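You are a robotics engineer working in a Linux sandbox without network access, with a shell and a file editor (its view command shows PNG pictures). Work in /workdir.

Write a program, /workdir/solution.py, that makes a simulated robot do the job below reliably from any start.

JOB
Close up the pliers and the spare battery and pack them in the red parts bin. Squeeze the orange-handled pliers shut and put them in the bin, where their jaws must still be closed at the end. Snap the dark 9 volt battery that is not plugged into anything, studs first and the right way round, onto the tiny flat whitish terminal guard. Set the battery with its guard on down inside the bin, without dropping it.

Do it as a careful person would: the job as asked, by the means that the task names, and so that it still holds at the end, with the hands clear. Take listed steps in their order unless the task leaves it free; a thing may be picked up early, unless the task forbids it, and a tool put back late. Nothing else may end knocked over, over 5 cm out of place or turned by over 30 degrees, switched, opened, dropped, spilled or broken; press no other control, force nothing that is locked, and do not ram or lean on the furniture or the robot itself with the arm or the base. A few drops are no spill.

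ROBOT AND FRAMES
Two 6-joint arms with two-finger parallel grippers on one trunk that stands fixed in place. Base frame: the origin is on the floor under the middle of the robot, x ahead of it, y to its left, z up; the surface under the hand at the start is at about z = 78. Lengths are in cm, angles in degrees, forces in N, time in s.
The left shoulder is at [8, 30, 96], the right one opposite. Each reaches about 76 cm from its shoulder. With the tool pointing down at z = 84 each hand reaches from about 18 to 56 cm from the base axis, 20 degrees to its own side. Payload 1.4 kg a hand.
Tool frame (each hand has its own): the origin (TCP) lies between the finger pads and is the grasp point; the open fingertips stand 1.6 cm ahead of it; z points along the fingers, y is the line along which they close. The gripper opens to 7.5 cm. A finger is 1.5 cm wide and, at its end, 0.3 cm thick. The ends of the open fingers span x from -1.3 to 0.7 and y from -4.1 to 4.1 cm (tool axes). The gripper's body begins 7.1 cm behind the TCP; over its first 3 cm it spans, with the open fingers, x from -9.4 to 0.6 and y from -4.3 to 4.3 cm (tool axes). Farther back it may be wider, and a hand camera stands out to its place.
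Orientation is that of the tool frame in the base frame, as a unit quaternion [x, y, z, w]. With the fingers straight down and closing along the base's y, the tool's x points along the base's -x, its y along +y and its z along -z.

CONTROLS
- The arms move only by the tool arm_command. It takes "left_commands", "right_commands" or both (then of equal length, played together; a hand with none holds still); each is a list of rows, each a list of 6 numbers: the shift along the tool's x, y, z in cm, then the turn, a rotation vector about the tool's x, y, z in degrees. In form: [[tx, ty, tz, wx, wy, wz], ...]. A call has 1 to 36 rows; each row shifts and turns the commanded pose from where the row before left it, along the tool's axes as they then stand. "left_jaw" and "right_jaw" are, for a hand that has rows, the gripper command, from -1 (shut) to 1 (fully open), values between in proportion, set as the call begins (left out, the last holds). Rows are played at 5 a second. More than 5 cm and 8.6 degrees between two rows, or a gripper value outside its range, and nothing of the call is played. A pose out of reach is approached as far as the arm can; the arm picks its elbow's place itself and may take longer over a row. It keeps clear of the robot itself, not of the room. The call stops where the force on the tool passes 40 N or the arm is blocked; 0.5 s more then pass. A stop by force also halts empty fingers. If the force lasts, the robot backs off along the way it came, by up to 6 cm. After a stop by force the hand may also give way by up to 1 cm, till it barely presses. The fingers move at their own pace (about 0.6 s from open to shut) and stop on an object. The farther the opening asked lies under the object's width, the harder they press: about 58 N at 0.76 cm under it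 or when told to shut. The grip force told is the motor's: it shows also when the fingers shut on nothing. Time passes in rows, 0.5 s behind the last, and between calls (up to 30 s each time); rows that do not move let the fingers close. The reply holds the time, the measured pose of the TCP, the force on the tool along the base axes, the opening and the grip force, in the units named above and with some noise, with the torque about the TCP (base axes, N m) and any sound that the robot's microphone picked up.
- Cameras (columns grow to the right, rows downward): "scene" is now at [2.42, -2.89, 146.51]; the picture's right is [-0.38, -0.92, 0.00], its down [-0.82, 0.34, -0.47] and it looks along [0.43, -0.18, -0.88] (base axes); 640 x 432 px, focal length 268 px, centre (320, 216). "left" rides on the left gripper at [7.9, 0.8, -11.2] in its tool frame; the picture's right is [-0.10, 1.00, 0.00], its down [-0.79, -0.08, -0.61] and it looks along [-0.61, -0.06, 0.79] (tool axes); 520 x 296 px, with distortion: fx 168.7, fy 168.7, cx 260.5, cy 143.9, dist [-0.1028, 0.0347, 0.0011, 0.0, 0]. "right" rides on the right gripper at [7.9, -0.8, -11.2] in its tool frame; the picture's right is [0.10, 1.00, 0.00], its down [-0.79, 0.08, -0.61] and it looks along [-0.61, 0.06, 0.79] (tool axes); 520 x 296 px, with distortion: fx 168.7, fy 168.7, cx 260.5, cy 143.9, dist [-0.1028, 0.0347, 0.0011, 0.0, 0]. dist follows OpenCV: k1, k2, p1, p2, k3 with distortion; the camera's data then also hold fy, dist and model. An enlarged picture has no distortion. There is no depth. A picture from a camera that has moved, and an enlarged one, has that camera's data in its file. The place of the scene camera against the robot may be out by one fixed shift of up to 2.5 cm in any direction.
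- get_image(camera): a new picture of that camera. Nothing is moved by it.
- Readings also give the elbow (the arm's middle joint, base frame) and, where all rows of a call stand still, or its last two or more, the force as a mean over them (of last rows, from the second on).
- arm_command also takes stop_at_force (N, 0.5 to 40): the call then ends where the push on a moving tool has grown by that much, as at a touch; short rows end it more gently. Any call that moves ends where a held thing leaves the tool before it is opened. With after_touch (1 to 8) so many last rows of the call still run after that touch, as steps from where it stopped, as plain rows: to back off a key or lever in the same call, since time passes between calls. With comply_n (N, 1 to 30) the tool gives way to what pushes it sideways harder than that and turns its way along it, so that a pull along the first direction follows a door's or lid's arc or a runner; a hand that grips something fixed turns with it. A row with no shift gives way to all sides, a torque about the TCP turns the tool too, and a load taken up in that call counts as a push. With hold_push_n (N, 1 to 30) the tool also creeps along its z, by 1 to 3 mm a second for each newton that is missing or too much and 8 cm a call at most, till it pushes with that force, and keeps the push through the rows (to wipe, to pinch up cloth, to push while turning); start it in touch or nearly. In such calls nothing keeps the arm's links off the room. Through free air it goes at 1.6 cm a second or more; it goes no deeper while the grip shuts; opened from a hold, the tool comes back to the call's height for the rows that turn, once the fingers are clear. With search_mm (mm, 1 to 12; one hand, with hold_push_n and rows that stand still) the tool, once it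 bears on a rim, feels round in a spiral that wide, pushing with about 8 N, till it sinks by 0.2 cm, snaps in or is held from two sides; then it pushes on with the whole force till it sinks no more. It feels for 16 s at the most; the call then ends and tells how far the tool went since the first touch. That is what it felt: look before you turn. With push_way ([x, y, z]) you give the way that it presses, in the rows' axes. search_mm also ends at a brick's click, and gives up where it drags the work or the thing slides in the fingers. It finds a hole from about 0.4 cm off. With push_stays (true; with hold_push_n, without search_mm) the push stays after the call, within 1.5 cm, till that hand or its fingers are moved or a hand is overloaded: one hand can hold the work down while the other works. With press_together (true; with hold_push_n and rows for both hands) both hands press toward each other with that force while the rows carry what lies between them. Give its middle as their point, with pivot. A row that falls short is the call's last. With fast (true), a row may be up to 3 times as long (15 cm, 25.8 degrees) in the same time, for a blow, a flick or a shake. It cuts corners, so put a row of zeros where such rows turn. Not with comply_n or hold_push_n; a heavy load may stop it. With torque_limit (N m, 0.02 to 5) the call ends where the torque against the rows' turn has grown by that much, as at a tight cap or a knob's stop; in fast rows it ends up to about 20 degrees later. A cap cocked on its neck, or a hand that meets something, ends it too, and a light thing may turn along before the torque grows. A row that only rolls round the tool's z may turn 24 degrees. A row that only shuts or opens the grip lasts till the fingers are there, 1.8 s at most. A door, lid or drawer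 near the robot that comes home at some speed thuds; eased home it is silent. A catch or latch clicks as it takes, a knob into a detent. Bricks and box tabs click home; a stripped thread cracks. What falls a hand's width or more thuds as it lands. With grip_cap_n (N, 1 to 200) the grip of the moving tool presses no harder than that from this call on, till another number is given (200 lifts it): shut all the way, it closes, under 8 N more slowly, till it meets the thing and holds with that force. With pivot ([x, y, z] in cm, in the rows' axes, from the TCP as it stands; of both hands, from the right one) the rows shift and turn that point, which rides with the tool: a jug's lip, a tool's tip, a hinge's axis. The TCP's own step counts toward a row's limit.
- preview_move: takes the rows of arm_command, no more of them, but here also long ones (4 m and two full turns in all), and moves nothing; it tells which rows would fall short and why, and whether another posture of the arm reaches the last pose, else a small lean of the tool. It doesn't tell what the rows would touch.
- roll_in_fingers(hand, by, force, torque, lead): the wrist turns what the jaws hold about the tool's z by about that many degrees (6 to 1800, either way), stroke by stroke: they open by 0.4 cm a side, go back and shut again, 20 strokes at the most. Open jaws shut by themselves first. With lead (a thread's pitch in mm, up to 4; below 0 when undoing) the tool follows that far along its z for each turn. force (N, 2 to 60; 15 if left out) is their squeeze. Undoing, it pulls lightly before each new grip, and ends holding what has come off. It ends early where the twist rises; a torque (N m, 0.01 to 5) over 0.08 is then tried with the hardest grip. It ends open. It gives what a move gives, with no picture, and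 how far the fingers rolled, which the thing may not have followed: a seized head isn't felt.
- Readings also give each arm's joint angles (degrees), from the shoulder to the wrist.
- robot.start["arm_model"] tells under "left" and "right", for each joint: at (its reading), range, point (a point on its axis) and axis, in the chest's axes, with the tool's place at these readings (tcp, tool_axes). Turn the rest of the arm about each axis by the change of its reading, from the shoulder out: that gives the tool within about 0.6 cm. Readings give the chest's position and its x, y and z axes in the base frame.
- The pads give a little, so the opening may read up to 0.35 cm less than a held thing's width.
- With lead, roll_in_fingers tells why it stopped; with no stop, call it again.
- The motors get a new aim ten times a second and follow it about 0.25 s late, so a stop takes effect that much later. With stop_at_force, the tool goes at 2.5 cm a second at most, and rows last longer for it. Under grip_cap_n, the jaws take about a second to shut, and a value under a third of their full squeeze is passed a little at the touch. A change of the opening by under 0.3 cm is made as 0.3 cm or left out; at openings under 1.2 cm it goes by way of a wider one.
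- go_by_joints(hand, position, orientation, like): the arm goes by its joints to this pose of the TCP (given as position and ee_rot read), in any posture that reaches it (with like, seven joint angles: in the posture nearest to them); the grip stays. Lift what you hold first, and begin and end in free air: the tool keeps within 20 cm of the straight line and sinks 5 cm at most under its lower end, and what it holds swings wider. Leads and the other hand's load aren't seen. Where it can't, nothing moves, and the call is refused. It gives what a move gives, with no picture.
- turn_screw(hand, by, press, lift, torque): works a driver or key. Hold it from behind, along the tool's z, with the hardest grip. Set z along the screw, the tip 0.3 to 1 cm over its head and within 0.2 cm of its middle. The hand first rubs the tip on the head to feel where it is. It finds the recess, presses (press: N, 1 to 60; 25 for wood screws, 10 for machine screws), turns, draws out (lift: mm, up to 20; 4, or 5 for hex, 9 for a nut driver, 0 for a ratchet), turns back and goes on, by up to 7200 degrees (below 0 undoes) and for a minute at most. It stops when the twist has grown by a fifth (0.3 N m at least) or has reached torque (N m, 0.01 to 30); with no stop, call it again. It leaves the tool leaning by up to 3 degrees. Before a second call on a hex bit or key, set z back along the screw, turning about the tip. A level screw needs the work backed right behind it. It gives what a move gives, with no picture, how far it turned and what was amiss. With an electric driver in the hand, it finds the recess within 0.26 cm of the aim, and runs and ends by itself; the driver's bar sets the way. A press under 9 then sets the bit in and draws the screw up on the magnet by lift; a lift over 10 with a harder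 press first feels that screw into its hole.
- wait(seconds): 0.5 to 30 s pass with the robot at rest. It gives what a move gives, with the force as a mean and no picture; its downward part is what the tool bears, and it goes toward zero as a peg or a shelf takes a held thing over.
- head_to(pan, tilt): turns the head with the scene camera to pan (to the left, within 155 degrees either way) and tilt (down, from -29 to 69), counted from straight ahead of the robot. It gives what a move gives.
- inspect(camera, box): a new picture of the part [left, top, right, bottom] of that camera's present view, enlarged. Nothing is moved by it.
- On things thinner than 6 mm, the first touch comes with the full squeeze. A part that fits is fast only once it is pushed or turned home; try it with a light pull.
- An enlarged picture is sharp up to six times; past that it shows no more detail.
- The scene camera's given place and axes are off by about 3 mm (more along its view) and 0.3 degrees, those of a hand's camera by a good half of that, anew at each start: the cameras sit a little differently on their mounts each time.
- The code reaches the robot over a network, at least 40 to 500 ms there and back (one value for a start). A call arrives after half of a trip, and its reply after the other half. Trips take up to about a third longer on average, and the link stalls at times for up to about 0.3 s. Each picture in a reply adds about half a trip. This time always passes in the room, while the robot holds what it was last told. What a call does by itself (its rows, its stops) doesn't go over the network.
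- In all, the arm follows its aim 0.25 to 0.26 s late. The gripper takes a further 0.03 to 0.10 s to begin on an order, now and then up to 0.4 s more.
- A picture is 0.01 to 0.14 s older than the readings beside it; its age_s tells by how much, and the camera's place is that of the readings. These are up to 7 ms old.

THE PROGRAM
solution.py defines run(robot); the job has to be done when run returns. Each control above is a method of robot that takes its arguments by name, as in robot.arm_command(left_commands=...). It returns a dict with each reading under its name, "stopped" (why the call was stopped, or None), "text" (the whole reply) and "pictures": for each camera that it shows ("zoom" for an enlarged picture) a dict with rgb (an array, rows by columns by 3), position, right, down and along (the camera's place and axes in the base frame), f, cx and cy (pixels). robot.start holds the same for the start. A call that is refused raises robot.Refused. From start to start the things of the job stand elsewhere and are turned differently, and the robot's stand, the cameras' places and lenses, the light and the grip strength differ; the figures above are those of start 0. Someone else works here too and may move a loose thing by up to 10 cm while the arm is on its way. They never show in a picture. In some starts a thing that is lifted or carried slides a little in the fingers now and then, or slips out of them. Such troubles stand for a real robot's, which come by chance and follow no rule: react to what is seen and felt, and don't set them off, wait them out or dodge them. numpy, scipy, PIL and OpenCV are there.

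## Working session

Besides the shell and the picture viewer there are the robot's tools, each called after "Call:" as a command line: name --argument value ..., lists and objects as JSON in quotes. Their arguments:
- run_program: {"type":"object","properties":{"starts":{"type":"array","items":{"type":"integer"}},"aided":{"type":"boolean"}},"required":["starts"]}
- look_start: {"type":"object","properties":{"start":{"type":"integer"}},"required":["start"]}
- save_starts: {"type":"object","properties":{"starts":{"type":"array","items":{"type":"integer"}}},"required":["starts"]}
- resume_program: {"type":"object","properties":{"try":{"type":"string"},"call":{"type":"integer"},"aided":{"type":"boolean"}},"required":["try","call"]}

Start 0 reads:
clock: 0.0
left_position: [39.79, 29.97, 88.54]
left_ee_rot: [0.005, 1.0, 0.006, 0.003]
left_contact_force: [-0.4, -0.4, 0.0]
left_moment: [0.02, 0.02, 0.01]
left_finger_gap: 7.5
left_gripper_force: 0.0
left_joint angles: [0.4, 26.7, 0.0, 93.2, 59.9, 90.7, -0.2]
left_elbow: [19.82, 29.89, 119.6]
right_position: [39.37, -30.07, 88.4]
right_ee_rot: [-0.004, 1.0, -0.002, -0.008]
right_contact_force: [-0.4, 0.6, 0.9]
right_moment: [0.04, -0.03, 0.02]
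right_finger_gap: 7.5
right_gripper_force: 0.0
right_joint angles: [0.0, 26.9, 0.0, 93.4, 60.6, 90.2, -0.4]
right_elbow: [19.89, -30.01, 119.5]
chest position: [0.0, -0.01, 95.98]
chest axes: [[1.0, 0.0, 0.0], [0.0, 1.0, 0.0], [0.0, 0.0, 1.0]]
head pan, tilt: [-22.4, 62.1]
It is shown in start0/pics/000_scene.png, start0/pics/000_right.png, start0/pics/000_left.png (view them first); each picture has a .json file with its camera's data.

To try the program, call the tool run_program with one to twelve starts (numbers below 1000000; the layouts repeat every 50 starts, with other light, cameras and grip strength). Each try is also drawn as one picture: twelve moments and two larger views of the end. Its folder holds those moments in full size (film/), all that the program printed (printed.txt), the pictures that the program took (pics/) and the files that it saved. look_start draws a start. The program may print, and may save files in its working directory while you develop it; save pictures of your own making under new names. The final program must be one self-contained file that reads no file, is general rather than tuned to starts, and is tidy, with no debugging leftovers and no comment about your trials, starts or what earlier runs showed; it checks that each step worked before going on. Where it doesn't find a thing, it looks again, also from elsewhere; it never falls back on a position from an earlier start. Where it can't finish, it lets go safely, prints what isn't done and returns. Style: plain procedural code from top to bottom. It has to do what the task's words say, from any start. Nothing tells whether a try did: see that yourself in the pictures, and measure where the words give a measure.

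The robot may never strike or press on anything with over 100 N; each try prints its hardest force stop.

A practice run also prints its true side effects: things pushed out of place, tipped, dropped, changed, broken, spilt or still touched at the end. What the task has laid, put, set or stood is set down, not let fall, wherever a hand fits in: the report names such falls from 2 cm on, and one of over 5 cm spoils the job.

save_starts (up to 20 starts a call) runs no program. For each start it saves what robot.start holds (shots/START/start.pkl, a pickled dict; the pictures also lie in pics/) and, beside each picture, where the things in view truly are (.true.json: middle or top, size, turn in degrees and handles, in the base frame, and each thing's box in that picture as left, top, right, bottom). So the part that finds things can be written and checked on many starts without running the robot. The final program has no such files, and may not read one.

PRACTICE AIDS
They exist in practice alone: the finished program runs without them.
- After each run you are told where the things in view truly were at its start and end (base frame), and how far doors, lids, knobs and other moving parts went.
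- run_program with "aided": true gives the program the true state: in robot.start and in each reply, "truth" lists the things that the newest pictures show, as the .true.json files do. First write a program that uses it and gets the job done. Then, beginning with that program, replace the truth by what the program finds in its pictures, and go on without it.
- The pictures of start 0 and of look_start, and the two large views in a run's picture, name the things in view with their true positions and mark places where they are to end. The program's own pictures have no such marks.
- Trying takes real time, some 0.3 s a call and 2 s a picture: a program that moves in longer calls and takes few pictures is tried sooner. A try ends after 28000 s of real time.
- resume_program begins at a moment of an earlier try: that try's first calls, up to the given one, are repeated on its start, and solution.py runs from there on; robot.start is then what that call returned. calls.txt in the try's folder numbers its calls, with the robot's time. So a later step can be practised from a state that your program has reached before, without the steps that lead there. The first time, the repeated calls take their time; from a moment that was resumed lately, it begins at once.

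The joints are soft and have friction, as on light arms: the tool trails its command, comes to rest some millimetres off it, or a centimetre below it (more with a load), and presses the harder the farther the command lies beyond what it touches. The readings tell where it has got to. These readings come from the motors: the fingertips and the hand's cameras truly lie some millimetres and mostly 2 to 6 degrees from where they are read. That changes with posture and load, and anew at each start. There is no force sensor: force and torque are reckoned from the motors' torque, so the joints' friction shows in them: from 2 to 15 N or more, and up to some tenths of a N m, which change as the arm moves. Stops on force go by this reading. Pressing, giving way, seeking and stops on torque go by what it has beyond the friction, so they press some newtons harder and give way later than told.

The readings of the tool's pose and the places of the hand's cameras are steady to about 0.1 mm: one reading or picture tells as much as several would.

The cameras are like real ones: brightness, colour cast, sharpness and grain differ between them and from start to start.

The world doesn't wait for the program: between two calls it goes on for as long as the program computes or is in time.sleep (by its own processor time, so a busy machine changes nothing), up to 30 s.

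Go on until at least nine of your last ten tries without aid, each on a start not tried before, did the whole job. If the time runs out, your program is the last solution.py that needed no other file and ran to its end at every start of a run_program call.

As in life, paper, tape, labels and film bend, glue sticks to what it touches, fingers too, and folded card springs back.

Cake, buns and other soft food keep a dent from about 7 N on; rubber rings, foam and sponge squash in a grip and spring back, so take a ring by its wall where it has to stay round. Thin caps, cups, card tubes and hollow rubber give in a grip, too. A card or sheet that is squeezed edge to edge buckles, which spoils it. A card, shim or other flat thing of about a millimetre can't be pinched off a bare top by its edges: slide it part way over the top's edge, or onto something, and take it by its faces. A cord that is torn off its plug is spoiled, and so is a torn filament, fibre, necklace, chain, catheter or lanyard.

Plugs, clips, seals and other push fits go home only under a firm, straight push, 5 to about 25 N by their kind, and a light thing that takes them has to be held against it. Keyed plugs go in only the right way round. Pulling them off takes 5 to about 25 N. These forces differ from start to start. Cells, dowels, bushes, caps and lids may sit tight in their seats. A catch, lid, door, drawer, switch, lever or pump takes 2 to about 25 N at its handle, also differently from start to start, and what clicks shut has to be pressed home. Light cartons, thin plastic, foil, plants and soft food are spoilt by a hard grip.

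```bash
cd /workdir; ls -laR . | head -50; cat start0/pics/*.json; nproc; free -g; python3 -V; pip list 2>/dev/null
```

```text
.:
total 16
drwxr-xr-x  4 agent agent 4096 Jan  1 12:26 .
drwxr-xr-x 22 root  root  4096 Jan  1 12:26 ..
drwxr-xr-x  2 agent agent 4096 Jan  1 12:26 pics
drwxr-xr-x  3 agent agent 4096 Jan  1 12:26 start0

./pics:
total 8
drwxr-xr-x 2 agent agent 4096 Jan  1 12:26 .
drwxr-xr-x 4 agent agent 4096 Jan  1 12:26 ..

./start0:
total 12
drwxr-xr-x 3 agent agent 4096 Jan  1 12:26 .
drwxr-xr-x 4 agent agent 4096 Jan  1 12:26 ..
drwxr-xr-x 2 agent agent 4096 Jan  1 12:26 pics

./start0/pics:
total 868
drwxr-xr-x 2 agent agent   4096 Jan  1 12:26 .
drwxr-xr-x 3 agent agent   4096 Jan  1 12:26 ..
-rw-r--r-- 1 agent agent    269 Jan  1  1970 000_left.json
-rw-r--r-- 1 agent agent 212327 Jan  1  1970 000_left.png
-rw-r--r-- 1 agent agent    272 Jan  1  1970 000_right.json
-rw-r--r-- 1 agent agent 207520 Jan  1  1970 000_right.png
-rw-r--r-- 1 agent agent    195 Jan  1  1970 000_scene.json
-rw-r--r-- 1 agent agent 443229 Jan  1  1970 000_scene.png
{"position": [31.82, 30.7, 99.79], "right": [0.108, 0.9941, 0.0134], "down": [0.7831, -0.0933, 0.6148], "along": [0.6124, -0.0559, -0.7885], "f": 168.7, "cx": 260.5, "cy": 143.9, "fy": 168.7, "dist": [-0.1028, 0.0347, 0.0011, 0.0, 0], "model": "radial", "age_s": 0.037}{"position": [31.63, -30.91, 99.73], "right": [-0.1047, 0.9945, -0.0027], "down": [0.7953, 0.0853, 0.6003], "along": [0.5971, 0.0607, -0.7998], "f": 168.7, "cx": 260.5, "cy": 143.9, "fy": 168.7, "dist": [-0.1028, 0.0347, 0.0011, 0.0, 0], "model": "radial", "age_s": 0.028}{"position": [2.42, -2.89, 146.51], "right": [-0.3805, -0.9248, 0.0], "down": [-0.8171, 0.3362, -0.4683], "along": [0.4331, -0.1782, -0.8835], "f": 267.6, "cx": 320.0, "cy": 216.0, "age_s":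 0.02}2
               total        used        free      shared  buff/cache   available
Mem:               3           0           3           0           0           3
Swap:              0           0           0
Python 3.13.15
```

View /workdir/start0/pics/000_scene.png

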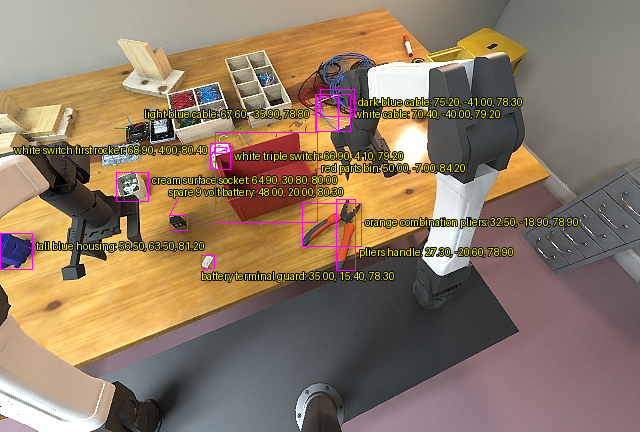

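View /workdir/start0/pics/000_right.png

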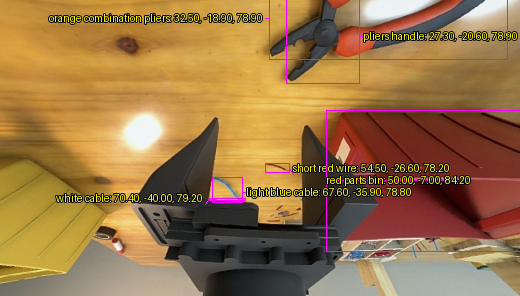

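View /workdir/start0/pics/000_left.png

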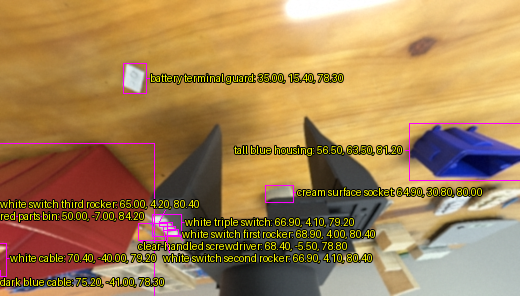

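Call:
save_starts --starts '[0,1,2,3,4,5,6,7,8,9,10,11,12,13,14,15,16,17,18,19]'

```text
shots/0: start.pkl, pics/000_scene.true.json, pics/000_right.true.json, pics/000_left.true.json
shots/1: start.pkl, pics/000_scene.true.json, pics/000_right.true.json, pics/000_left.true.json
shots/2: start.pkl, pics/000_scene.true.json, pics/000_right.true.json, pics/000_left.true.json
shots/3: start.pkl, pics/000_scene.true.json, pics/000_right.true.json, pics/000_left.true.json
shots/4: start.pkl, pics/000_scene.true.json, pics/000_right.true.json, pics/000_left.true.json
shots/5: start.pkl, pics/000_scene.true.json, pics/000_right.true.json, pics/000_left.true.json
shots/6: start.pkl, pics/000_scene.true.json, pics/000_right.true.json, pics/000_left.true.json
shots/7: start.pkl, pics/000_scene.true.json, pics/000_right.true.json, pics/000_left.true.json
shots/8: start.pkl, pics/000_scene.true.json, pics/000_right.true.json, pics/000_left.true.json
shots/9: start.pkl, pics/000_scene.true.json, pics/000_right.true.json, pics/000_left.true.json
shots/10: start.pkl, pics/000_scene.true.json, pics/000_right.true.json, pics/000_left.true.json
shots/11: start.pkl, pics/000_scene.true.json, pics/000_right.true.json, pics/000_left.true.json
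shots/12: start.pkl, pics/000_scene.true.json, pics/000_right.true.json, pics/000_left.true.json
shots/13: start.pkl, pics/000_scene.true.json, pics/000_right.true.json, pics/000_left.true.json
shots/14: start.pkl, pics/000_scene.true.json, pics/000_right.true.json, pics/000_left.true.json
shots/15: start.pkl, pics/000_scene.true.json, pics/000_right.true.json, pics/000_left.true.json
shots/16: start.pkl, pics/000_scene.true.json, pics/000_right.true.json, pics/000_left.true.json
shots/17: start.pkl, pics/000_scene.true.json, pics/000_right.true.json, pics/000_left.true.json
shots/18: start.pkl, pics/000_scene.true.json, pics/000_right.true.json, pics/000_left.true.json
shots/19: start.pkl, pics/000_scene.true.json, pics/000_right.true.json, pics/000_left.true.json
```

Call:
look_start --start 1

```text
clock: 0.0
left_position: [39.83, 29.9, 88.55]
left_ee_rot: [0.005, 1.0, 0.002, 0.004]
left_contact_force: [-0.4, 0.3, -0.6]
left_moment: [0.03, -0.05, 0.04]
left_finger_gap: 7.5
left_gripper_force: 0.0
left_joint angles: [0.3, 26.6, 0.0, 93.2, 59.8, 90.2, -0.2]
left_elbow: [19.8, 29.9, 119.6]
right_position: [39.73, -29.99, 88.43]
right_ee_rot: [-0.005, 1.0, -0.003, 0.0]
right_contact_force: [1.1, -0.4, 1.3]
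right_moment: [-0.01, 0.03, 0.0]
right_finger_gap: 7.5
right_gripper_force: 0.1
right_joint angles: [0.2, 26.8, 0.0, 93.3, 59.9, 90.4, -0.3]
right_elbow: [19.91, -29.91, 119.61]
chest position: [-0.01, 0.0, 95.99]
chest axes: [[1.0, 0.0, 0.0], [0.0, 1.0, 0.0], [0.0, 0.0, 1.0]]
head pan, tilt: [-5.4, 60.6]
pictures: runs/002_start1/pics/000_scene.png, runs/002_start1/pics/000_right.png, runs/002_start1/pics/000_left.png
```

Call:
save_starts --starts '[20,21,22,23,24,25,26,27,28,29,30,31,32,33,34,35,36,37,38,39]'

```text
shots/20: start.pkl, pics/000_scene.true.json, pics/000_right.true.json, pics/000_left.true.json
shots/21: start.pkl, pics/000_scene.true.json, pics/000_right.true.json, pics/000_left.true.json
shots/22: start.pkl, pics/000_scene.true.json, pics/000_right.true.json, pics/000_left.true.json
shots/23: start.pkl, pics/000_scene.true.json, pics/000_right.true.json, pics/000_left.true.json
shots/24: start.pkl, pics/000_scene.true.json, pics/000_right.true.json, pics/000_left.true.json
shots/25: start.pkl, pics/000_scene.true.json, pics/000_right.true.json, pics/000_left.true.json
shots/26: start.pkl, pics/000_scene.true.json, pics/000_right.true.json, pics/000_left.true.json
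shots/27: start.pkl, pics/000_scene.true.json, pics/000_right.true.json, pics/000_left.true.json
shots/28: start.pkl, pics/000_scene.true.json, pics/000_right.true.json, pics/000_left.true.json
shots/29: start.pkl, pics/000_scene.true.json, pics/000_right.true.json, pics/000_left.true.json
shots/30: start.pkl, pics/000_scene.true.json, pics/000_right.true.json, pics/000_left.true.json
shots/31: start.pkl, pics/000_scene.true.json, pics/000_right.true.json, pics/000_left.true.json
shots/32: start.pkl, pics/000_scene.true.json, pics/000_right.true.json, pics/000_left.true.json
shots/33: start.pkl, pics/000_scene.true.json, pics/000_right.true.json, pics/000_left.true.json
shots/34: start.pkl, pics/000_scene.true.json, pics/000_right.true.json, pics/000_left.true.json
shots/35: start.pkl, pics/000_scene.true.json, pics/000_right.true.json, pics/000_left.true.json
shots/36: start.pkl, pics/000_scene.true.json, pics/000_right.true.json, pics/000_left.true.json
shots/37: start.pkl, pics/000_scene.true.json, pics/000_right.true.json, pics/000_left.true.json
shots/38: start.pkl, pics/000_scene.true.json, pics/000_right.true.json, pics/000_left.true.json
shots/39: start.pkl, pics/000_scene.true.json, pics/000_right.true.json, pics/000_left.true.json
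```

View /workdir/runs/002_start1/pics/000_scene.png

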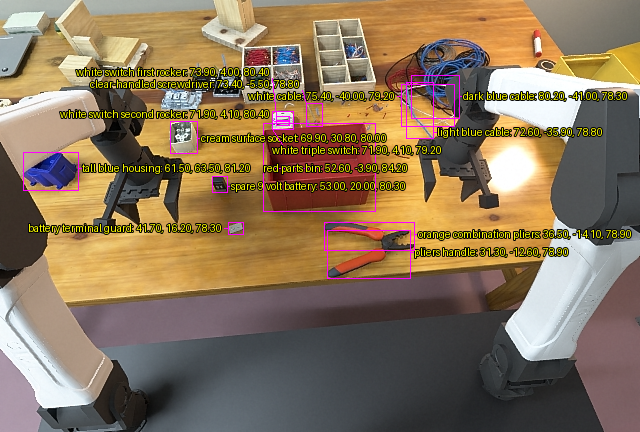

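```bash
cd /workdir; ls shots/0 shots/0/pics; cat shots/0/pics/000_scene.true.json; python3 -c "
import pickle
d=pickle.load(open('shots/0/start.pkl','rb'))
for k,v in d.items():
    if k=='pictures':
        for c,p in v.items(): print(c,{a:(b.shape if a=='rgb' else b) for a,b in p.items()})
    else: print(k,':',v)
"
```

```text
shots/0:
pics
start.pkl

shots/0/pics:
000_left.json
000_left.png
000_left.true.json
000_right.json
000_right.png
000_right.true.json
000_scene.json
000_scene.png
000_scene.true.json
{"time_s": 0.0, "things": [{"name": "pliers handle", "centre": [27.3, -20.6, 78.9], "moves": "turns", "axis": [0.0, 0.0, 1.0], "pivot": [33.0, -23.3, 78.9], "now": 30.0, "shut_open": [0.0, 30.0], "box": [336, 199, 355, 270]}, {"name": "orange combination pliers", "centre": [32.5, -18.9, 78.9], "size": [20.3, 5.8, 1.8], "yaw": -66.0, "tilt": 0, "foot_top_z": [78.0, 79.8], "box": [302, 203, 361, 246]}, {"name": "battery terminal guard", "centre": [35.0, 15.4, 78.3], "size": [3.0, 2.0, 0.6], "yaw": 137.0, "tilt": 0, "foot_top_z": [78.0, 78.6], "box": [201, 255, 214, 268]}, {"name": "spare 9 volt battery", "centre": [48.0, 20.0, 80.3], "size": [2.6, 1.7, 4.6], "yaw": -90.0, "tilt": 0, "foot_top_z": [78.0, 82.7], "box": [169, 215, 187, 230]}, {"name": "short red wire", "centre": [54.5, -26.6, 78.2], "size": [5.2, 0.7, 0.4], "yaw": -116.0, "tilt": 0, "foot_top_z": [78.0, 78.3]}, {"name": "cream surface socket", "centre": [64.9, 30.8, 80.0], "size": [5.8, 7.7, 4.0], "yaw": -84.0, "tilt": 0, "foot_top_z": [78.0, 81.9], "box": [116, 172, 148, 201]}, {"name": "red parts bin", "centre": [50.0, -7.0, 84.2], "size": [15.0, 23.5, 12.5], "yaw": 0.0, "tilt": 0, "foot_top_z": [78.0, 90.5], "handles": [[50.0, -18.4, 84.5]], "box": [215, 132, 317, 222]}, {"name": "light blue cable",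 "centre": [67.6, -35.9, 78.8], "corners": [[82.5, -34.4, 78.8], [82.5, -34.4, 78.8], [57.6, -39.1, 78.2], [57.1, -44.7, 78.2]], "top_z": 80.3, "box": [316, 97, 338, 131]}, {"name": "white cable", "centre": [70.4, -40.0, 79.2], "corners": [[76.8, -44.2, 81.4], [77.0, -31.9, 79.5], [65.6, -33.6, 78.1], [59.0, -47.2, 78.1]], "top_z": 81.6, "box": [315, 94, 350, 131]}, {"name": "clear-handled screwdriver", "centre": [68.4, -5.5, 78.8], "size": [16.5, 1.9, 1.7], "yaw": 17.0, "tilt": 0, "foot_top_z": [78.0, 79.7]}, {"name": "white switch third rocker", "centre": [65.0, 4.2, 80.4], "moves": "turns", "axis": [1.0, -0.06, 0.0], "pivot": [65.0, 4.2, 80.4], "now": 7.0, "shut_open": [-7.0, 7.0]}, {"name": "tall blue housing", "centre": [56.5, 63.5, 81.2], "size": [11.4, 7.9, 6.5], "yaw": -104.0, "tilt": 0, "foot_top_z": [78.0, 84.5], "box": [0, 233, 32, 269]}, {"name": "white switch second rocker", "centre": [66.9, 4.1, 80.4], "moves": "turns", "axis": [1.0, -0.06, 0.0], "pivot": [66.9, 4.1, 80.4], "now": 7.0, "shut_open": [-7.0, 7.0]}, {"name": "white triple switch", "centre": [66.9, 4.1, 79.2], "size": [5.8, 10.0, 2.5], "yaw": -93.0, "tilt": 0, "foot_top_z": [78.0, 80.5], "box": [210, 143, 230, 169]}, {"name": "dark blue cable", "centre": [75.2, -41.0, 78.3], "corners": [[86.3, -39.4, 78.2], [82.7, -36.4, 78.3], [67.3, -45.8, 78.2], [67.1, -50.0, 78.2]], "top_z": 78.5, "box": [320, 89, 354, 116]}, {"name": "white switch first rocker", "centre": [68.9, 4.0, 80.4], "moves": "turns", "axis": [1.0, -0.06, 0.0], "pivot": [68.9, 4.0, 80.4], "now": -7.0, "shut_open": [-7.0, 7.0], "box": [214, 147, 226, 153]}]}stopped : None
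text : clock: 0.0
left_position: [39.79, 29.97, 88.54]
left_ee_rot: [0.005, 1.0, 0.006, 0.003]
left_contact_force: [-0.4, -0.4, 0.0]
left_moment: [0.02, 0.02, 0.01]
left_finger_gap: 7.5
left_gripper_force: 0.0
left_joint angles: [0.4, 26.7, 0.0, 93.2, 59.9, 90.7, -0.2]
left_elbow: [19.82, 29.89, 119.6]
right_position: [39.37, -30.07, 88.4]
right_ee_rot: [-0.004, 1.0, -0.002, -0.008]
right_contact_force: [-0.4, 0.6, 0.9]
right_moment: [0.04, -0.03, 0.02]
right_finger_gap: 7.5
right_gripper_force: 0.0
right_joint angles: [0.0, 26.9, 0.0, 93.4, 60.6, 90.2, -0.4]
right_elbow: [19.89, -30.01, 119.5]
chest position: [0.0, -0.01, 95.98]
chest axes: [[1.0, 0.0, 0.0], [0.0, 1.0, 0.0], [0.0, 0.0, 1.0]]
head pan, tilt: [-22.4, 62.1]
clock : 0.0
left_position : [39.79, 29.97, 88.54]
left_ee_rot : [0.005, 1.0, 0.006, 0.003]
left_contact_force : [-0.4, -0.4, 0.0]
left_moment : [0.02, 0.02, 0.01]
left_finger_gap : 7.5
left_gripper_force : 0.0
left_joint angles : [0.4, 26.7, 0.0, 93.2, 59.9, 90.7, -0.2]
left_elbow : [19.82, 29.89, 119.6]
right_position : [39.37, -30.07, 88.4]
right_ee_rot : [-0.004, 1.0, -0.002, -0.008]
right_contact_force : [-0.4, 0.6, 0.9]
right_moment : [0.04, -0.03, 0.02]
right_finger_gap : 7.5
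right_gripper_force : 0.0
right_joint angles : [0.0, 26.9, 0.0, 93.4, 60.6, 90.2, -0.4]
right_elbow : [19.89, -30.01, 119.5]
chest position : [0.0, -0.01, 95.98]
chest axes : [[1.0, 0.0, 0.0], [0.0, 1.0, 0.0], [0.0, 0.0, 1.0]]
head pan, tilt : [-22.4, 62.1]
scene {'position': array([  2.42,  -2.89, 146.51]), 'right': array([-0.3805, -0.9248,  0.    ]), 'down': array([-0.8171,  0.3362, -0.4683]), 'along': array([ 0.4331, -0.1782, -0.8835]), 'f': 267.6, 'cx': 320.0, 'cy': 216.0, 'age_s': 0.02, 'rgb': (432, 640, 3)}
right {'position': array([ 31.63, -30.91,  99.73]), 'right': array([-0.1047,  0.9945, -0.0027]), 'down': array([0.7953, 0.0853, 0.6003]), 'along': array([ 0.5971,  0.0607, -0.7998]), 'f': 168.7, 'cx': 260.5, 'cy': 143.9, 'fy': 168.7, 'dist': array([-0.1028,  0.0347,  0.0011,  0.    ,  0.    ]), 'model': 'radial', 'age_s': 0.028, 'rgb': (296, 520, 3)}
left {'position': array([31.82, 30.7 , 99.79]), 'right': array([0.108 , 0.9941, 0.0134]), 'down': array([ 0.7831, -0.0933,  0.6148]), 'along': array([ 0.6124, -0.0559, -0.7885]), 'f': 168.7, 'cx': 260.5, 'cy': 143.9, 'fy': 168.7, 'dist': array([-0.1028,  0.0347,  0.0011,  0.    ,  0.    ]), 'model': 'radial', 'age_s': 0.037, 'rgb': (296, 520, 3)}
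arm_model : {'left': {'at': [0.43, 26.65, 0.0, 93.22, 59.87, 90.75, -0.18], 'range': [[-148.0, 173.0], [-88.0, 118.0], [0.0, 0.0], [2.0, 175.0], [-88.0, 88.0], [2.0, 178.0], [-118.0, 118.0]], 'point': [[6.0, 30.0, -4.09], [8.0, 29.98, 0.0], [8.0, 29.98, 0.0], [19.84, 29.89, 23.59], [44.08, 29.71, 16.59], [48.06, 29.69, 9.21], [44.13, 29.76, 5.67]], 'axis': [[0.0, 0.0, -1.0], [0.0074, 1.0, 0.0], [0.0, 0.0, 0.0], [0.0074, 1.0, 0.0], [0.0074, 1.0, 0.0], [1.0, -0.0074, 0.0046], [-0.0047, -0.013, 0.9999]], 'slides': [False, False, False, False, False, False, False], 'tcp': [39.79, 29.98, -7.45], 'tool_axes': [[-0.9999, 0.0105, -0.0045], [0.0105, 0.9999, 0.0131], [0.0047, 0.013, -0.9999]]}, 'right': {'at': [0.02, 26.9, 0.0, 93.39, 60.59, 90.22, -0.4], 'range': [[-148.0, 173.0], [-88.0, 118.0], [0.0, 0.0], [2.0, 175.0], [-88.0, 88.0], [2.0, 178.0], [-118.0, 118.0]], 'point': [[6.0, -30.0, -4.09], [8.0, -30.0, 0.0], [8.0, -30.0, 0.0], [19.95, -29.99, 23.54], [44.13, -29.99, 16.36], [47.96, -29.99, 8.9], [43.96, -30.0, 5.43]], 'axis': [[0.0, 0.0, 1.0], [-0.0003, 1.0, 0.0], [0.0, 0.0, 0.0], [-0.0003, 1.0, 0.0], [-0.0003, 1.0, 0.0], [-0.9999, -0.0003, 0.0155], [-0.0155, -0.0039, -0.9999]], 'slides': [False, False, False, False, False, False, False], 'tcp': [39.36, -30.08, -7.6], 'tool_axes': [[-0.9999, -0.0073, 0.0155], [-0.0074, 1.0, -0.0038], [-0.0155, -0.0039, -0.9999]]}}
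```

```bash
cd /workdir; cat > tab.py <<'E'
import json,pickle,glob
names=set()
for s in range(40):
    T={}
    for c in ('scene','left','right'):
        for t in json.load(open(f'shots/{s}/pics/000_{c}.true.json'))['things']:
            T[t['name']]=t
    names|=set(T)
    d=pickle.load(open(f'shots/{s}/start.pkl','rb'))
    def f(n):
        t=T.get(n)
        if t is None: return 'none'
        return f"{t['centre']} {t.get('yaw')} {t.get('size') if s<3 else ''}"
    h=T.get('pliers handle',{})
    print(s,'P',f('orange combination pliers'),h.get('pivot'),h.get('now'),'G',f('battery terminal guard'),'B',f('spare 9 volt battery'),'BIN',f('red parts bin'),d['head pan, tilt'],d['left_position'][2], round(d['pictures']['scene']['f']),d['pictures']['left']['f'])
print(names)
E
python3 tab.py; python3 -c "import cv2,scipy,numpy;print(cv2.__version__,scipy.__version__,numpy.__version__)"; python3 -c "import matplotlib; print(matplotlib.__version__)"; python3 -c "import mujoco"
```

```text
0 P [32.5, -18.9, 78.9] -66.0 [20.3, 5.8, 1.8] [33.0, -23.3, 78.9] 30.0 G [35.0, 15.4, 78.3] 137.0 [3.0, 2.0, 0.6] B [48.0, 20.0, 80.3] -90.0 [2.6, 1.7, 4.6] BIN [50.0, -7.0, 84.2] 0.0 [15.0, 23.5, 12.5] [-22.4, 62.1] 88.54 268 168.7
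1 P [36.5, -14.1, 78.9] -100.0 [20.3, 5.8, 1.8] [34.5, -18.1, 78.9] 30.0 G [41.7, 16.2, 78.3] 106.0 [3.0, 2.0, 0.6] B [53.0, 20.0, 80.3] -90.0 [2.6, 1.7, 4.6] BIN [52.6, -3.9, 84.2] 180.0 [15.0, 23.5, 12.5] [-5.4, 60.6] 88.55 324 168.7
2 P [34.8, -15.1, 78.9] -32.0 [20.3, 5.8, 1.8] [37.7, -18.4, 78.9] 30.0 G [48.8, 21.9, 78.3] -33.0 [3.0, 2.0, 0.6] B [53.0, 25.0, 80.3] -90.0 [2.6, 1.7, 4.6] BIN [55.0, -2.0, 84.2] 0.0 [15.0, 23.5, 12.5] [-19.1, 50.6] 88.55 252 168.7
3 P [36.8, -23.0, 78.9] -86.0  [35.8, -27.3, 78.9] 30.0 G [48.4, -1.7, 78.3] 179.0  B [58.0, 15.0, 80.3] -90.0  BIN [59.6, -6.5, 84.2] 3.0  [-21.0, 47.4] 88.51 255 168.7
4 P [42.8, -25.1, 78.9] -108.0  [40.3, -28.8, 78.9] 30.0 G [46.6, -2.2, 78.3] -14.0  B [58.0, 15.0, 80.3] -90.0  BIN [59.6, -13.8, 84.2] 0.0  [-9.4, 47.7] 88.55 264 168.7
5 P [48.9, -28.1, 78.9] -150.0  [44.6, -29.1, 78.9] 30.0 G [44.9, 9.8, 78.3] 46.0  B [58.0, 20.0, 80.3] -90.0  BIN [59.5, -4.9, 84.2] 8.0  [1.4, 58.9] 88.73 255 168.7
6 P [38.0, -33.5, 78.9] -104.0  [35.8, -37.3, 78.9] 30.0 G [26.3, 9.6, 78.3] -159.0  B [48.0, 15.0, 80.3] -90.0  BIN [50.0, -9.5, 84.2] 178.0  [0.2, 64.5] 88.59 242 168.7
7 P [39.0, -17.2, 78.9] -106.0  [36.6, -20.9, 78.9] 30.0 G [44.0, 10.8, 78.3] -63.0  B [53.0, 20.0, 80.3] -90.0  BIN [55.0, -7.0, 84.2] 0.0  [-20.2, 65.6] 88.57 276 168.7
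8 P [35.1, -16.3, 78.9] -46.0  [37.1, -20.2, 78.9] 30.0 G [36.7, 6.4, 78.3] -52.0  B [53.0, 20.0, 80.3] -90.0  BIN [54.3, -3.4, 84.2] -4.0  [-22.9, 61.9] 88.5 278 168.7
9 P [35.7, -19.0, 78.9] -30.0  [38.7, -22.2, 78.9] 30.0 G [38.2, 7.2, 78.3] -5.0  B [53.0, 20.0, 80.3] -90.0  BIN [55.0, -7.0, 84.2] 0.0  [-12.9, 64.1] 88.58 251 168.7
10 P [38.4, -23.9, 78.9] -122.0  [35.1, -26.8, 78.9] 30.0 G [41.5, 14.8, 78.3] 60.0  B [58.0, 20.0, 80.3] -90.0  BIN [60.0, -7.0, 84.2] 0.0  [-12.4, 60.4] 88.59 309 168.7
11 P [41.2, -11.4, 78.9] -82.0  [40.5, -15.8, 78.9] 30.0 G [60.1, 12.5, 78.3] 157.0  B [63.0, 20.0, 80.3] -90.0  BIN [65.0, -7.0, 84.2] 0.0  [-3.5, 62.0] 88.48 251 168.7
12 P [37.0, -22.7, 78.9] -79.0  [36.6, -27.1, 78.9] 30.0 G [36.8, 5.4, 78.3] -140.0  B [53.0, 20.0, 80.3] -90.0  BIN [53.4, -11.2, 84.2] 178.0  [2.4, 58.6] 88.6 303 168.7
13 P [38.4, -17.1, 78.9] -70.0  [38.6, -21.5, 78.9] 30.0 G [42.5, 7.8, 78.3] 4.0  B [53.0, 15.0, 80.3] -90.0  BIN [55.0, -12.0, 84.2] 0.0  [-10.5, 55.5] 88.55 300 168.7
14 P [43.2, -13.1, 78.9] -98.0  [41.3, -17.1, 78.9] 30.0 G [38.5, 16.9, 78.3] 139.0  B [58.0, 20.0, 80.3] -90.0  BIN [60.0, -7.0, 84.2] 0.0  [-9.6, 61.9] 88.49 271 168.7
15 P [32.0, -17.8, 78.9] -135.0  [28.1, -19.9, 78.9] 30.0 G [44.5, 12.1, 78.3] 9.0  B [48.0, 20.0, 80.3] -90.0  BIN [50.0, -7.0, 84.2] 0.0  [-6.6, 67.5] 88.54 251 168.7
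16 P [31.4, -13.5, 78.9] -43.0  [33.6, -17.3, 78.9] 30.0 G [34.0, 9.9, 78.3] 1.0  B [48.0, 20.0, 80.3] -90.0  BIN [50.0, -7.0, 84.2] 0.0  [-21.7, 60.4] 88.55 301 168.7
17 P [34.3, -11.9, 78.9] -96.0  [32.6, -16.0, 78.9] 30.0 G [38.1, 3.5, 78.3] 115.0  B [53.0, 20.0, 80.3] -90.0  BIN [55.0, -7.0, 84.2] 0.0  [16.6, 57.5] 89.08 284 168.7
18 P [35.3, -14.1, 78.9] -93.0  [33.8, -18.3, 78.9] 30.0 G [39.6, 14.5, 78.3] -145.0  B [53.0, 20.0, 80.3] -90.0  BIN [54.1, -3.7, 84.2] -6.0  [-2.6, 63.5] 88.47 296 168.7
19 P [41.3, -15.8, 78.9] -90.0  [40.0, -20.0, 78.9] 30.0 G [34.7, 15.6, 78.3] -22.0  B [53.0, 20.0, 80.3] -90.0  BIN [55.3, -6.2, 84.2] 3.0  [6.1, 57.2] 88.5 315 168.7
20 P [34.4, -26.6, 78.9] -63.0  [35.2, -31.0, 78.9] 30.0 G [39.5, 7.0, 78.3] 180.0  B [53.0, 15.0, 80.3] -90.0  BIN [55.9, -11.7, 84.2] 180.0  [-26.6, 64.9] 88.47 284 168.7
21 P [33.4, -13.6, 78.9] -76.0  [33.1, -18.0, 78.9] 30.0 G [46.3, 16.8, 78.3] 8.0  B [53.0, 20.0, 80.3] -90.0  BIN [55.0, -7.0, 84.2] 0.0  [-6.9, 53.1] 88.52 246 168.7
22 P [37.4, -15.5, 78.9] -95.0  [35.8, -19.6, 78.9] 30.0 G [43.0, 4.3, 78.3] 51.0  B [53.0, 20.0, 80.3] -90.0  BIN [55.0, -7.0, 84.2] 0.0  [-19.1, 64.4] 88.56 301 168.7
23 P [39.4, -20.3, 78.9] -71.0  [39.6, -24.7, 78.9] 30.0 G [49.5, 8.2, 78.3] -129.0  B [58.0, 25.0, 80.3] -90.0  BIN [60.0, -2.0, 84.2] 0.0  [-16.6, 59.2] 88.52 315 168.7
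24 P [40.6, -22.8, 78.9] -160.0  [36.2, -23.0, 78.9] 30.0 G [56.3, 9.4, 78.3] -151.0  B [58.0, 15.0, 80.3] -90.0  BIN [60.0, -12.0, 84.2] 0.0  [-4.3, 60.4] 88.55 331 168.7
25 P [41.3, -11.4, 78.9] -90.0  [40.1, -15.7, 78.9] 30.0 G [38.1, 15.7, 78.3] 11.0  B [58.0, 25.0, 80.3] -90.0  BIN [57.7, -0.8, 84.2] 173.0  [15.1, 63.8] 88.55 274 168.7
26 P [38.4, -14.6, 78.9] -69.0  [38.8, -19.0, 78.9] 30.0 G [42.8, 13.2, 78.3] 42.0  B [58.0, 25.0, 80.3] -90.0  BIN [60.0, -2.0, 84.2] 0.0  [-1.5, 50.2] 88.55 282 168.7
27 P [39.2, -19.8, 78.9] -72.0  [39.3, -24.2, 78.9] 30.0 G [45.7, 20.3, 78.3] 36.0  B [53.0, 25.0, 80.3] -90.0  BIN [55.0, -2.0, 84.2] 0.0  [-6.2, 54.4] 88.61 289 168.7
28 P [42.0, -10.9, 78.9] -83.0  [41.3, -15.3, 78.9] 30.0 G [52.5, 18.5, 78.3] -153.0  B [58.0, 20.0, 80.3] -90.0  BIN [59.7, -1.8, 84.2] 172.0  [-21.9, 58.5] 88.56 283 168.7
29 P [41.4, -12.5, 78.9] -97.0  [39.7, -16.6, 78.9] 30.0 G [53.8, 11.8, 78.3] -54.0  B [58.0, 20.0, 80.3] -90.0  BIN [59.1, -4.3, 84.2] 10.0  [-3.8, 50.8] 88.56 270 168.7
30 P [39.5, -28.8, 78.9] -74.0  [39.5, -33.2, 78.9] 30.0 G [37.4, 11.9, 78.3] 56.0  B [58.0, 15.0, 80.3] -90.0  BIN [60.0, -12.0, 84.2] 0.0  [-20.2, 59.4] 88.43 250 168.7
31 P [35.4, -8.0, 78.9] -48.0  [37.3, -12.0, 78.9] 30.0 G [40.0, 15.1, 78.3] -157.0  B [53.0, 25.0, 80.3] -90.0  BIN [54.8, 10.3, 84.2] 0.0  [-1.6, 59.8] 88.68 317 168.7
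32 P [33.1, -21.3, 78.9] -101.0  [31.1, -25.2, 78.9] 30.0 G [37.1, 5.9, 78.3] -77.0  B [48.0, 15.0, 80.3] -90.0  BIN [47.3, -10.6, 84.2] 0.0  [-17.8, 68.8] 89.13 260 168.7
33 P [38.1, -19.4, 78.9] -79.0  [37.7, -23.8, 78.9] 30.0 G [52.8, 12.0, 78.3] -41.0  B [58.0, 20.0, 80.3] -90.0  BIN [59.0, -8.6, 84.2] 6.0  [-21.5, 48.5] 88.59 257 168.7
34 P [28.9, -28.5, 78.9] -128.0  [25.3, -31.1, 78.9] 30.0 G [37.0, 0.4, 78.3] -167.0  B [48.0, 15.0, 80.3] -90.0  BIN [49.1, -15.3, 84.2] -170.0  [-3.7, 59.8] 88.53 311 168.7
35 P [39.5, -7.2, 78.9] -90.0  [38.2, -11.4, 78.9] 30.0 G [48.4, 15.9, 78.3] -157.0  B [53.0, 25.0, 80.3] -90.0  BIN [55.0, -2.0, 84.2] 0.0  [6.0, 51.9] 88.57 259 168.7
36 P [35.2, -7.7, 78.9] -38.0  [37.7, -11.3, 78.9] 30.0 G [41.7, 7.3, 78.3] -134.0  B [53.0, 25.0, 80.3] -90.0  BIN [55.0, -2.0, 84.2] 0.0  [23.4, 57.4] 88.52 246 168.7
37 P [42.4, -13.6, 78.9] -67.0  [42.9, -18.0, 78.9] 30.0 G [58.0, 12.2, 78.3] 144.0  B [63.0, 20.0, 80.3] -90.0  BIN [63.9, -8.0, 84.2] 176.0  [9.5, 50.7] 88.52 309 168.7
38 P [35.4, -10.1, 78.9] -45.0  [37.5, -14.0, 78.9] 30.0 G [42.3, 4.2, 78.3] 91.0  B [53.0, 20.0, 80.3] -90.0  BIN [55.0, -7.0, 84.2] 0.0  [5.0, 64.7] 88.52 253 168.7
39 P [34.3, -9.7, 78.9] -116.0  [31.3, -13.0, 78.9] 30.0 G [46.1, 12.1, 78.3] -6.0  B [53.0, 25.0, 80.3] -90.0  BIN [55.0, -2.0, 84.2] 0.0  [-11.5, 52.0] 89.16 252 168.7
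{'pliers handle', 'tall blue housing', 'single-stripped white lead', 'white triple switch', 'orange combination pliers', 'white triple socket', 'spare 9 volt battery', 'white switch second rocker', 'single-stripped blue lead', 'dark blue cable', 'short red wire', 'white switch first rocker', 'battery terminal guard', 'cream surface socket', 'red parts bin', 'dark red cable', 'white cable', 'white switch third rocker', 'light blue cable', 'clear-handled screwdriver'}
4.12.0 1.16.1 2.3.5Traceback (most recent call last):
  File "<string>", line 1, in <module>
    import matplotlib; print(matplotlib.__version__)
    ^^^^^^^^^^^^^^^^^
ModuleNotFoundError: No module named 'matplotlib'
```

```bash
cd /workdir; mkdir -p v; python3 -c "
from PIL import Image
import numpy as np
for k in range(2):
    W=Image.new('RGB',(640*3,432*3))
    for i in range(9):
        W.paste(Image.open(f'shots/{k*9+i}/pics/000_scene.png'),(640*(i%3),432*(i//3)))
    W.save(f'v/m{k}.png')
"
```

```text
(no output)
```

View /workdir/v/m0.png

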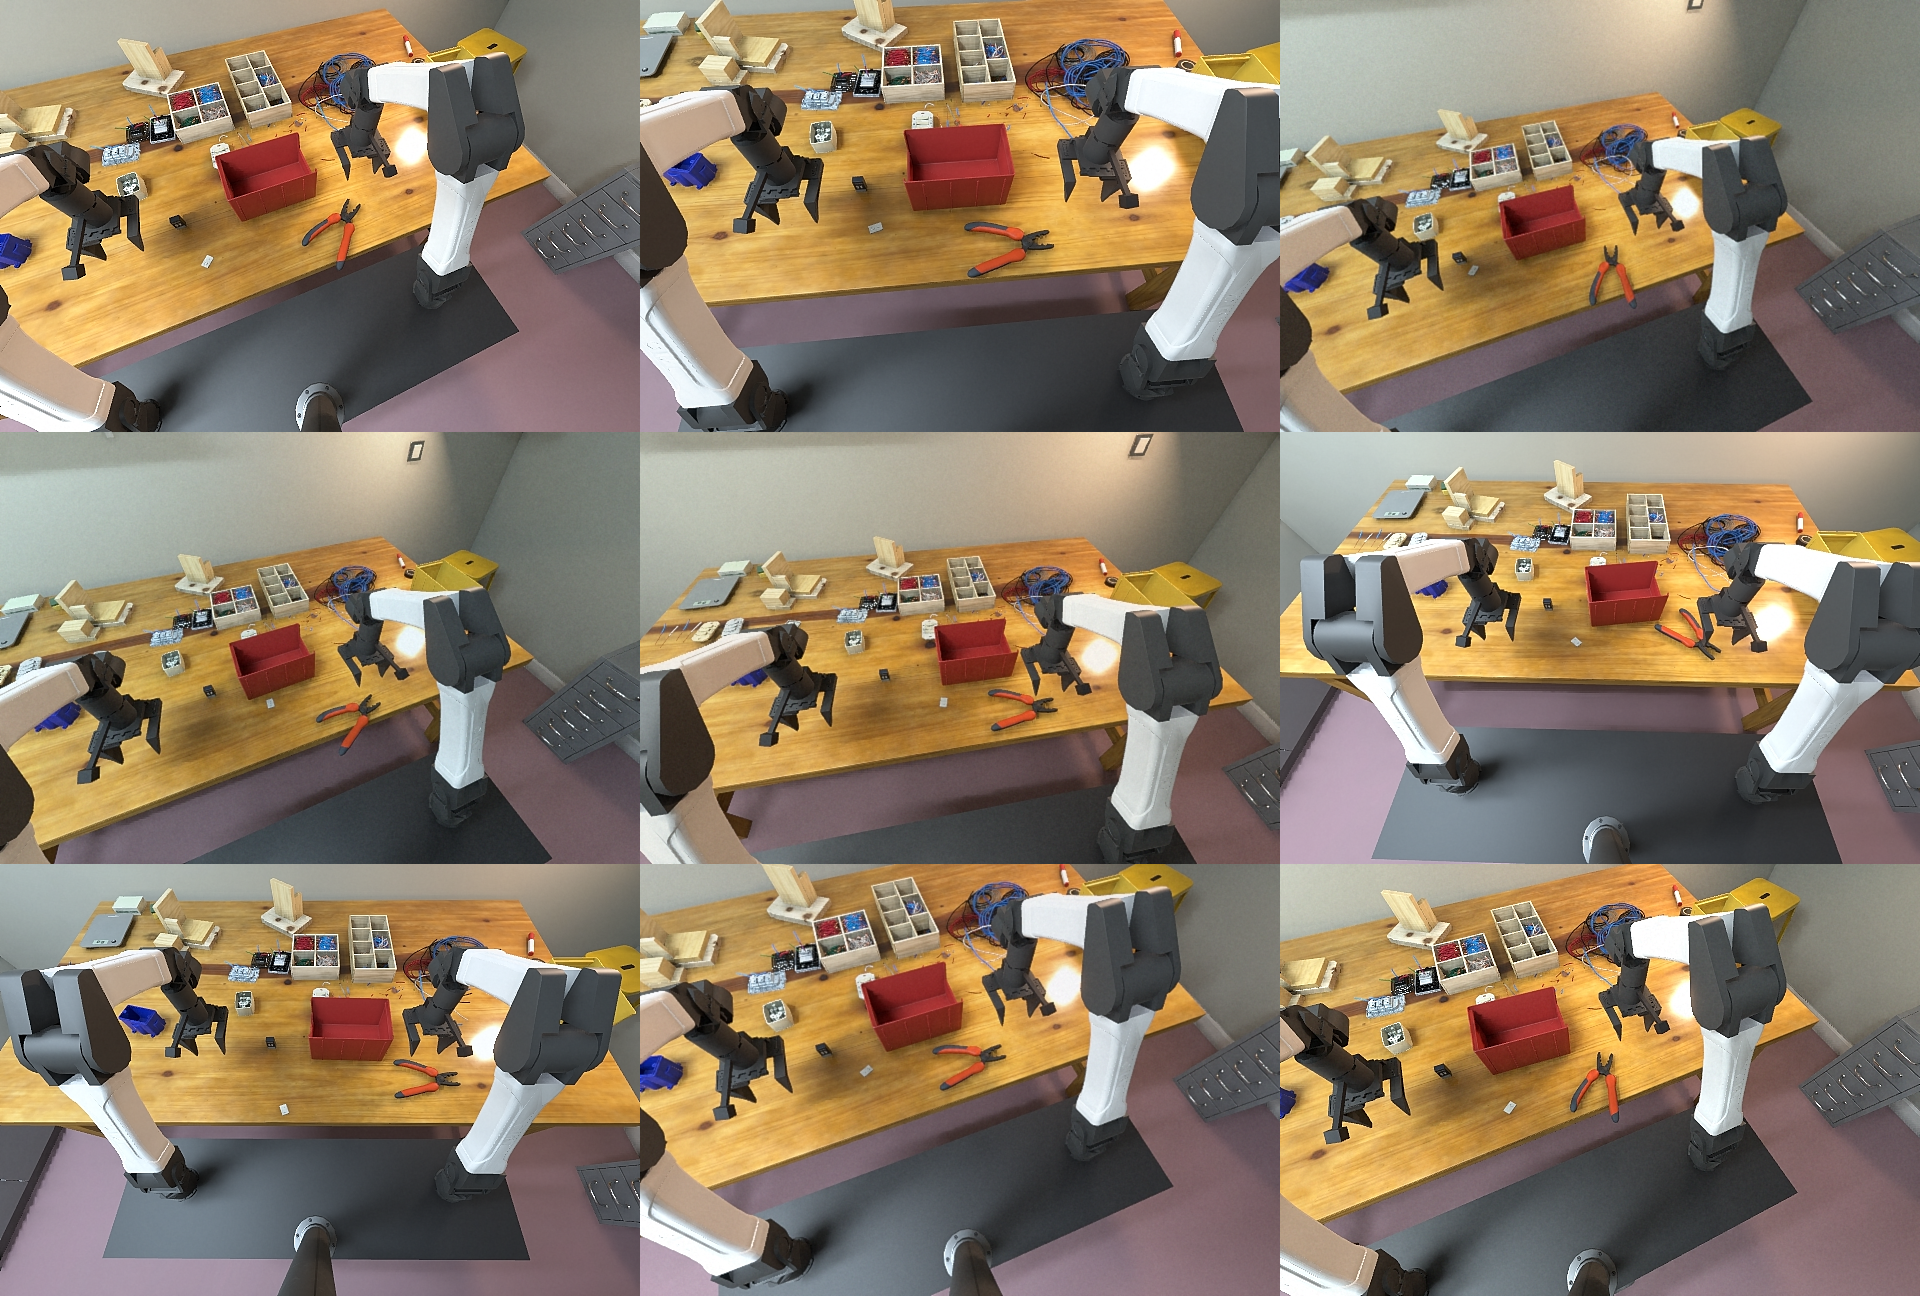

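```bash
cd /workdir; cat > solution.py <<'E'
import numpy as np, json
from scipy.spatial.transform import Rotation as Rot
def proj(c,p):
    d=np.array(p)-c['position']
    z=d@c['along']
    return np.array([c['cx']+c['f']*(d@c['right'])/z,c['cy']+c['f']*(d@c['down'])/z])
def run(robot):
    s=robot.start
    print([a for a in dir(robot) if not a.startswith('_')])
    T={t['name']:t for t in s['truth']} if isinstance(s['truth'],list) else s['truth']
    print(type(s['truth']), list(T))
    c=s['pictures']['scene']
    for n,h in (('spare 9 volt battery',20),('battery terminal guard',20),('orange combination pliers',60),('red parts bin',80)):
        u,v=proj(c,T[n]['centre'])
        r=robot.inspect(camera='scene',box=[int(u-h),int(v-h),int(u+h),int(v+h)])
        print(r['text'])
        print({k:(x.shape if k=='rgb' else x) for k,x in r['pictures']['zoom'].items()})
    c=s['pictures']['left']
    u,v=proj(c,T['battery terminal guard']['centre'])
    r=robot.inspect(camera='left',box=[int(u-30),int(v-30),int(u+30),int(v+30)])
    print({k:(x.shape if k=='rgb' else x) for k,x in r['pictures']['zoom'].items()})
    r=robot.inspect(camera='left',box=[0,0,520,296])
    print({k:(x.shape if k=='rgb' else x) for k,x in r['pictures']['zoom'].items()})
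    r=robot.arm_command(left_commands=[[0,0,-2,0,0,0]]*2+[[0]*6]*2,left_jaw=-1)
    print(r['text']); print(r.keys(), r['pictures'].keys())
    r=robot.get_image(camera='left')
    print(r['text']); print(r.keys(), r['pictures'].keys())
    r=robot.preview_move(left_commands=[[0,0,0,0,90,0],[0,0,0,0,-180,0]])
    print(r)
E
```

```text
(no output)
```

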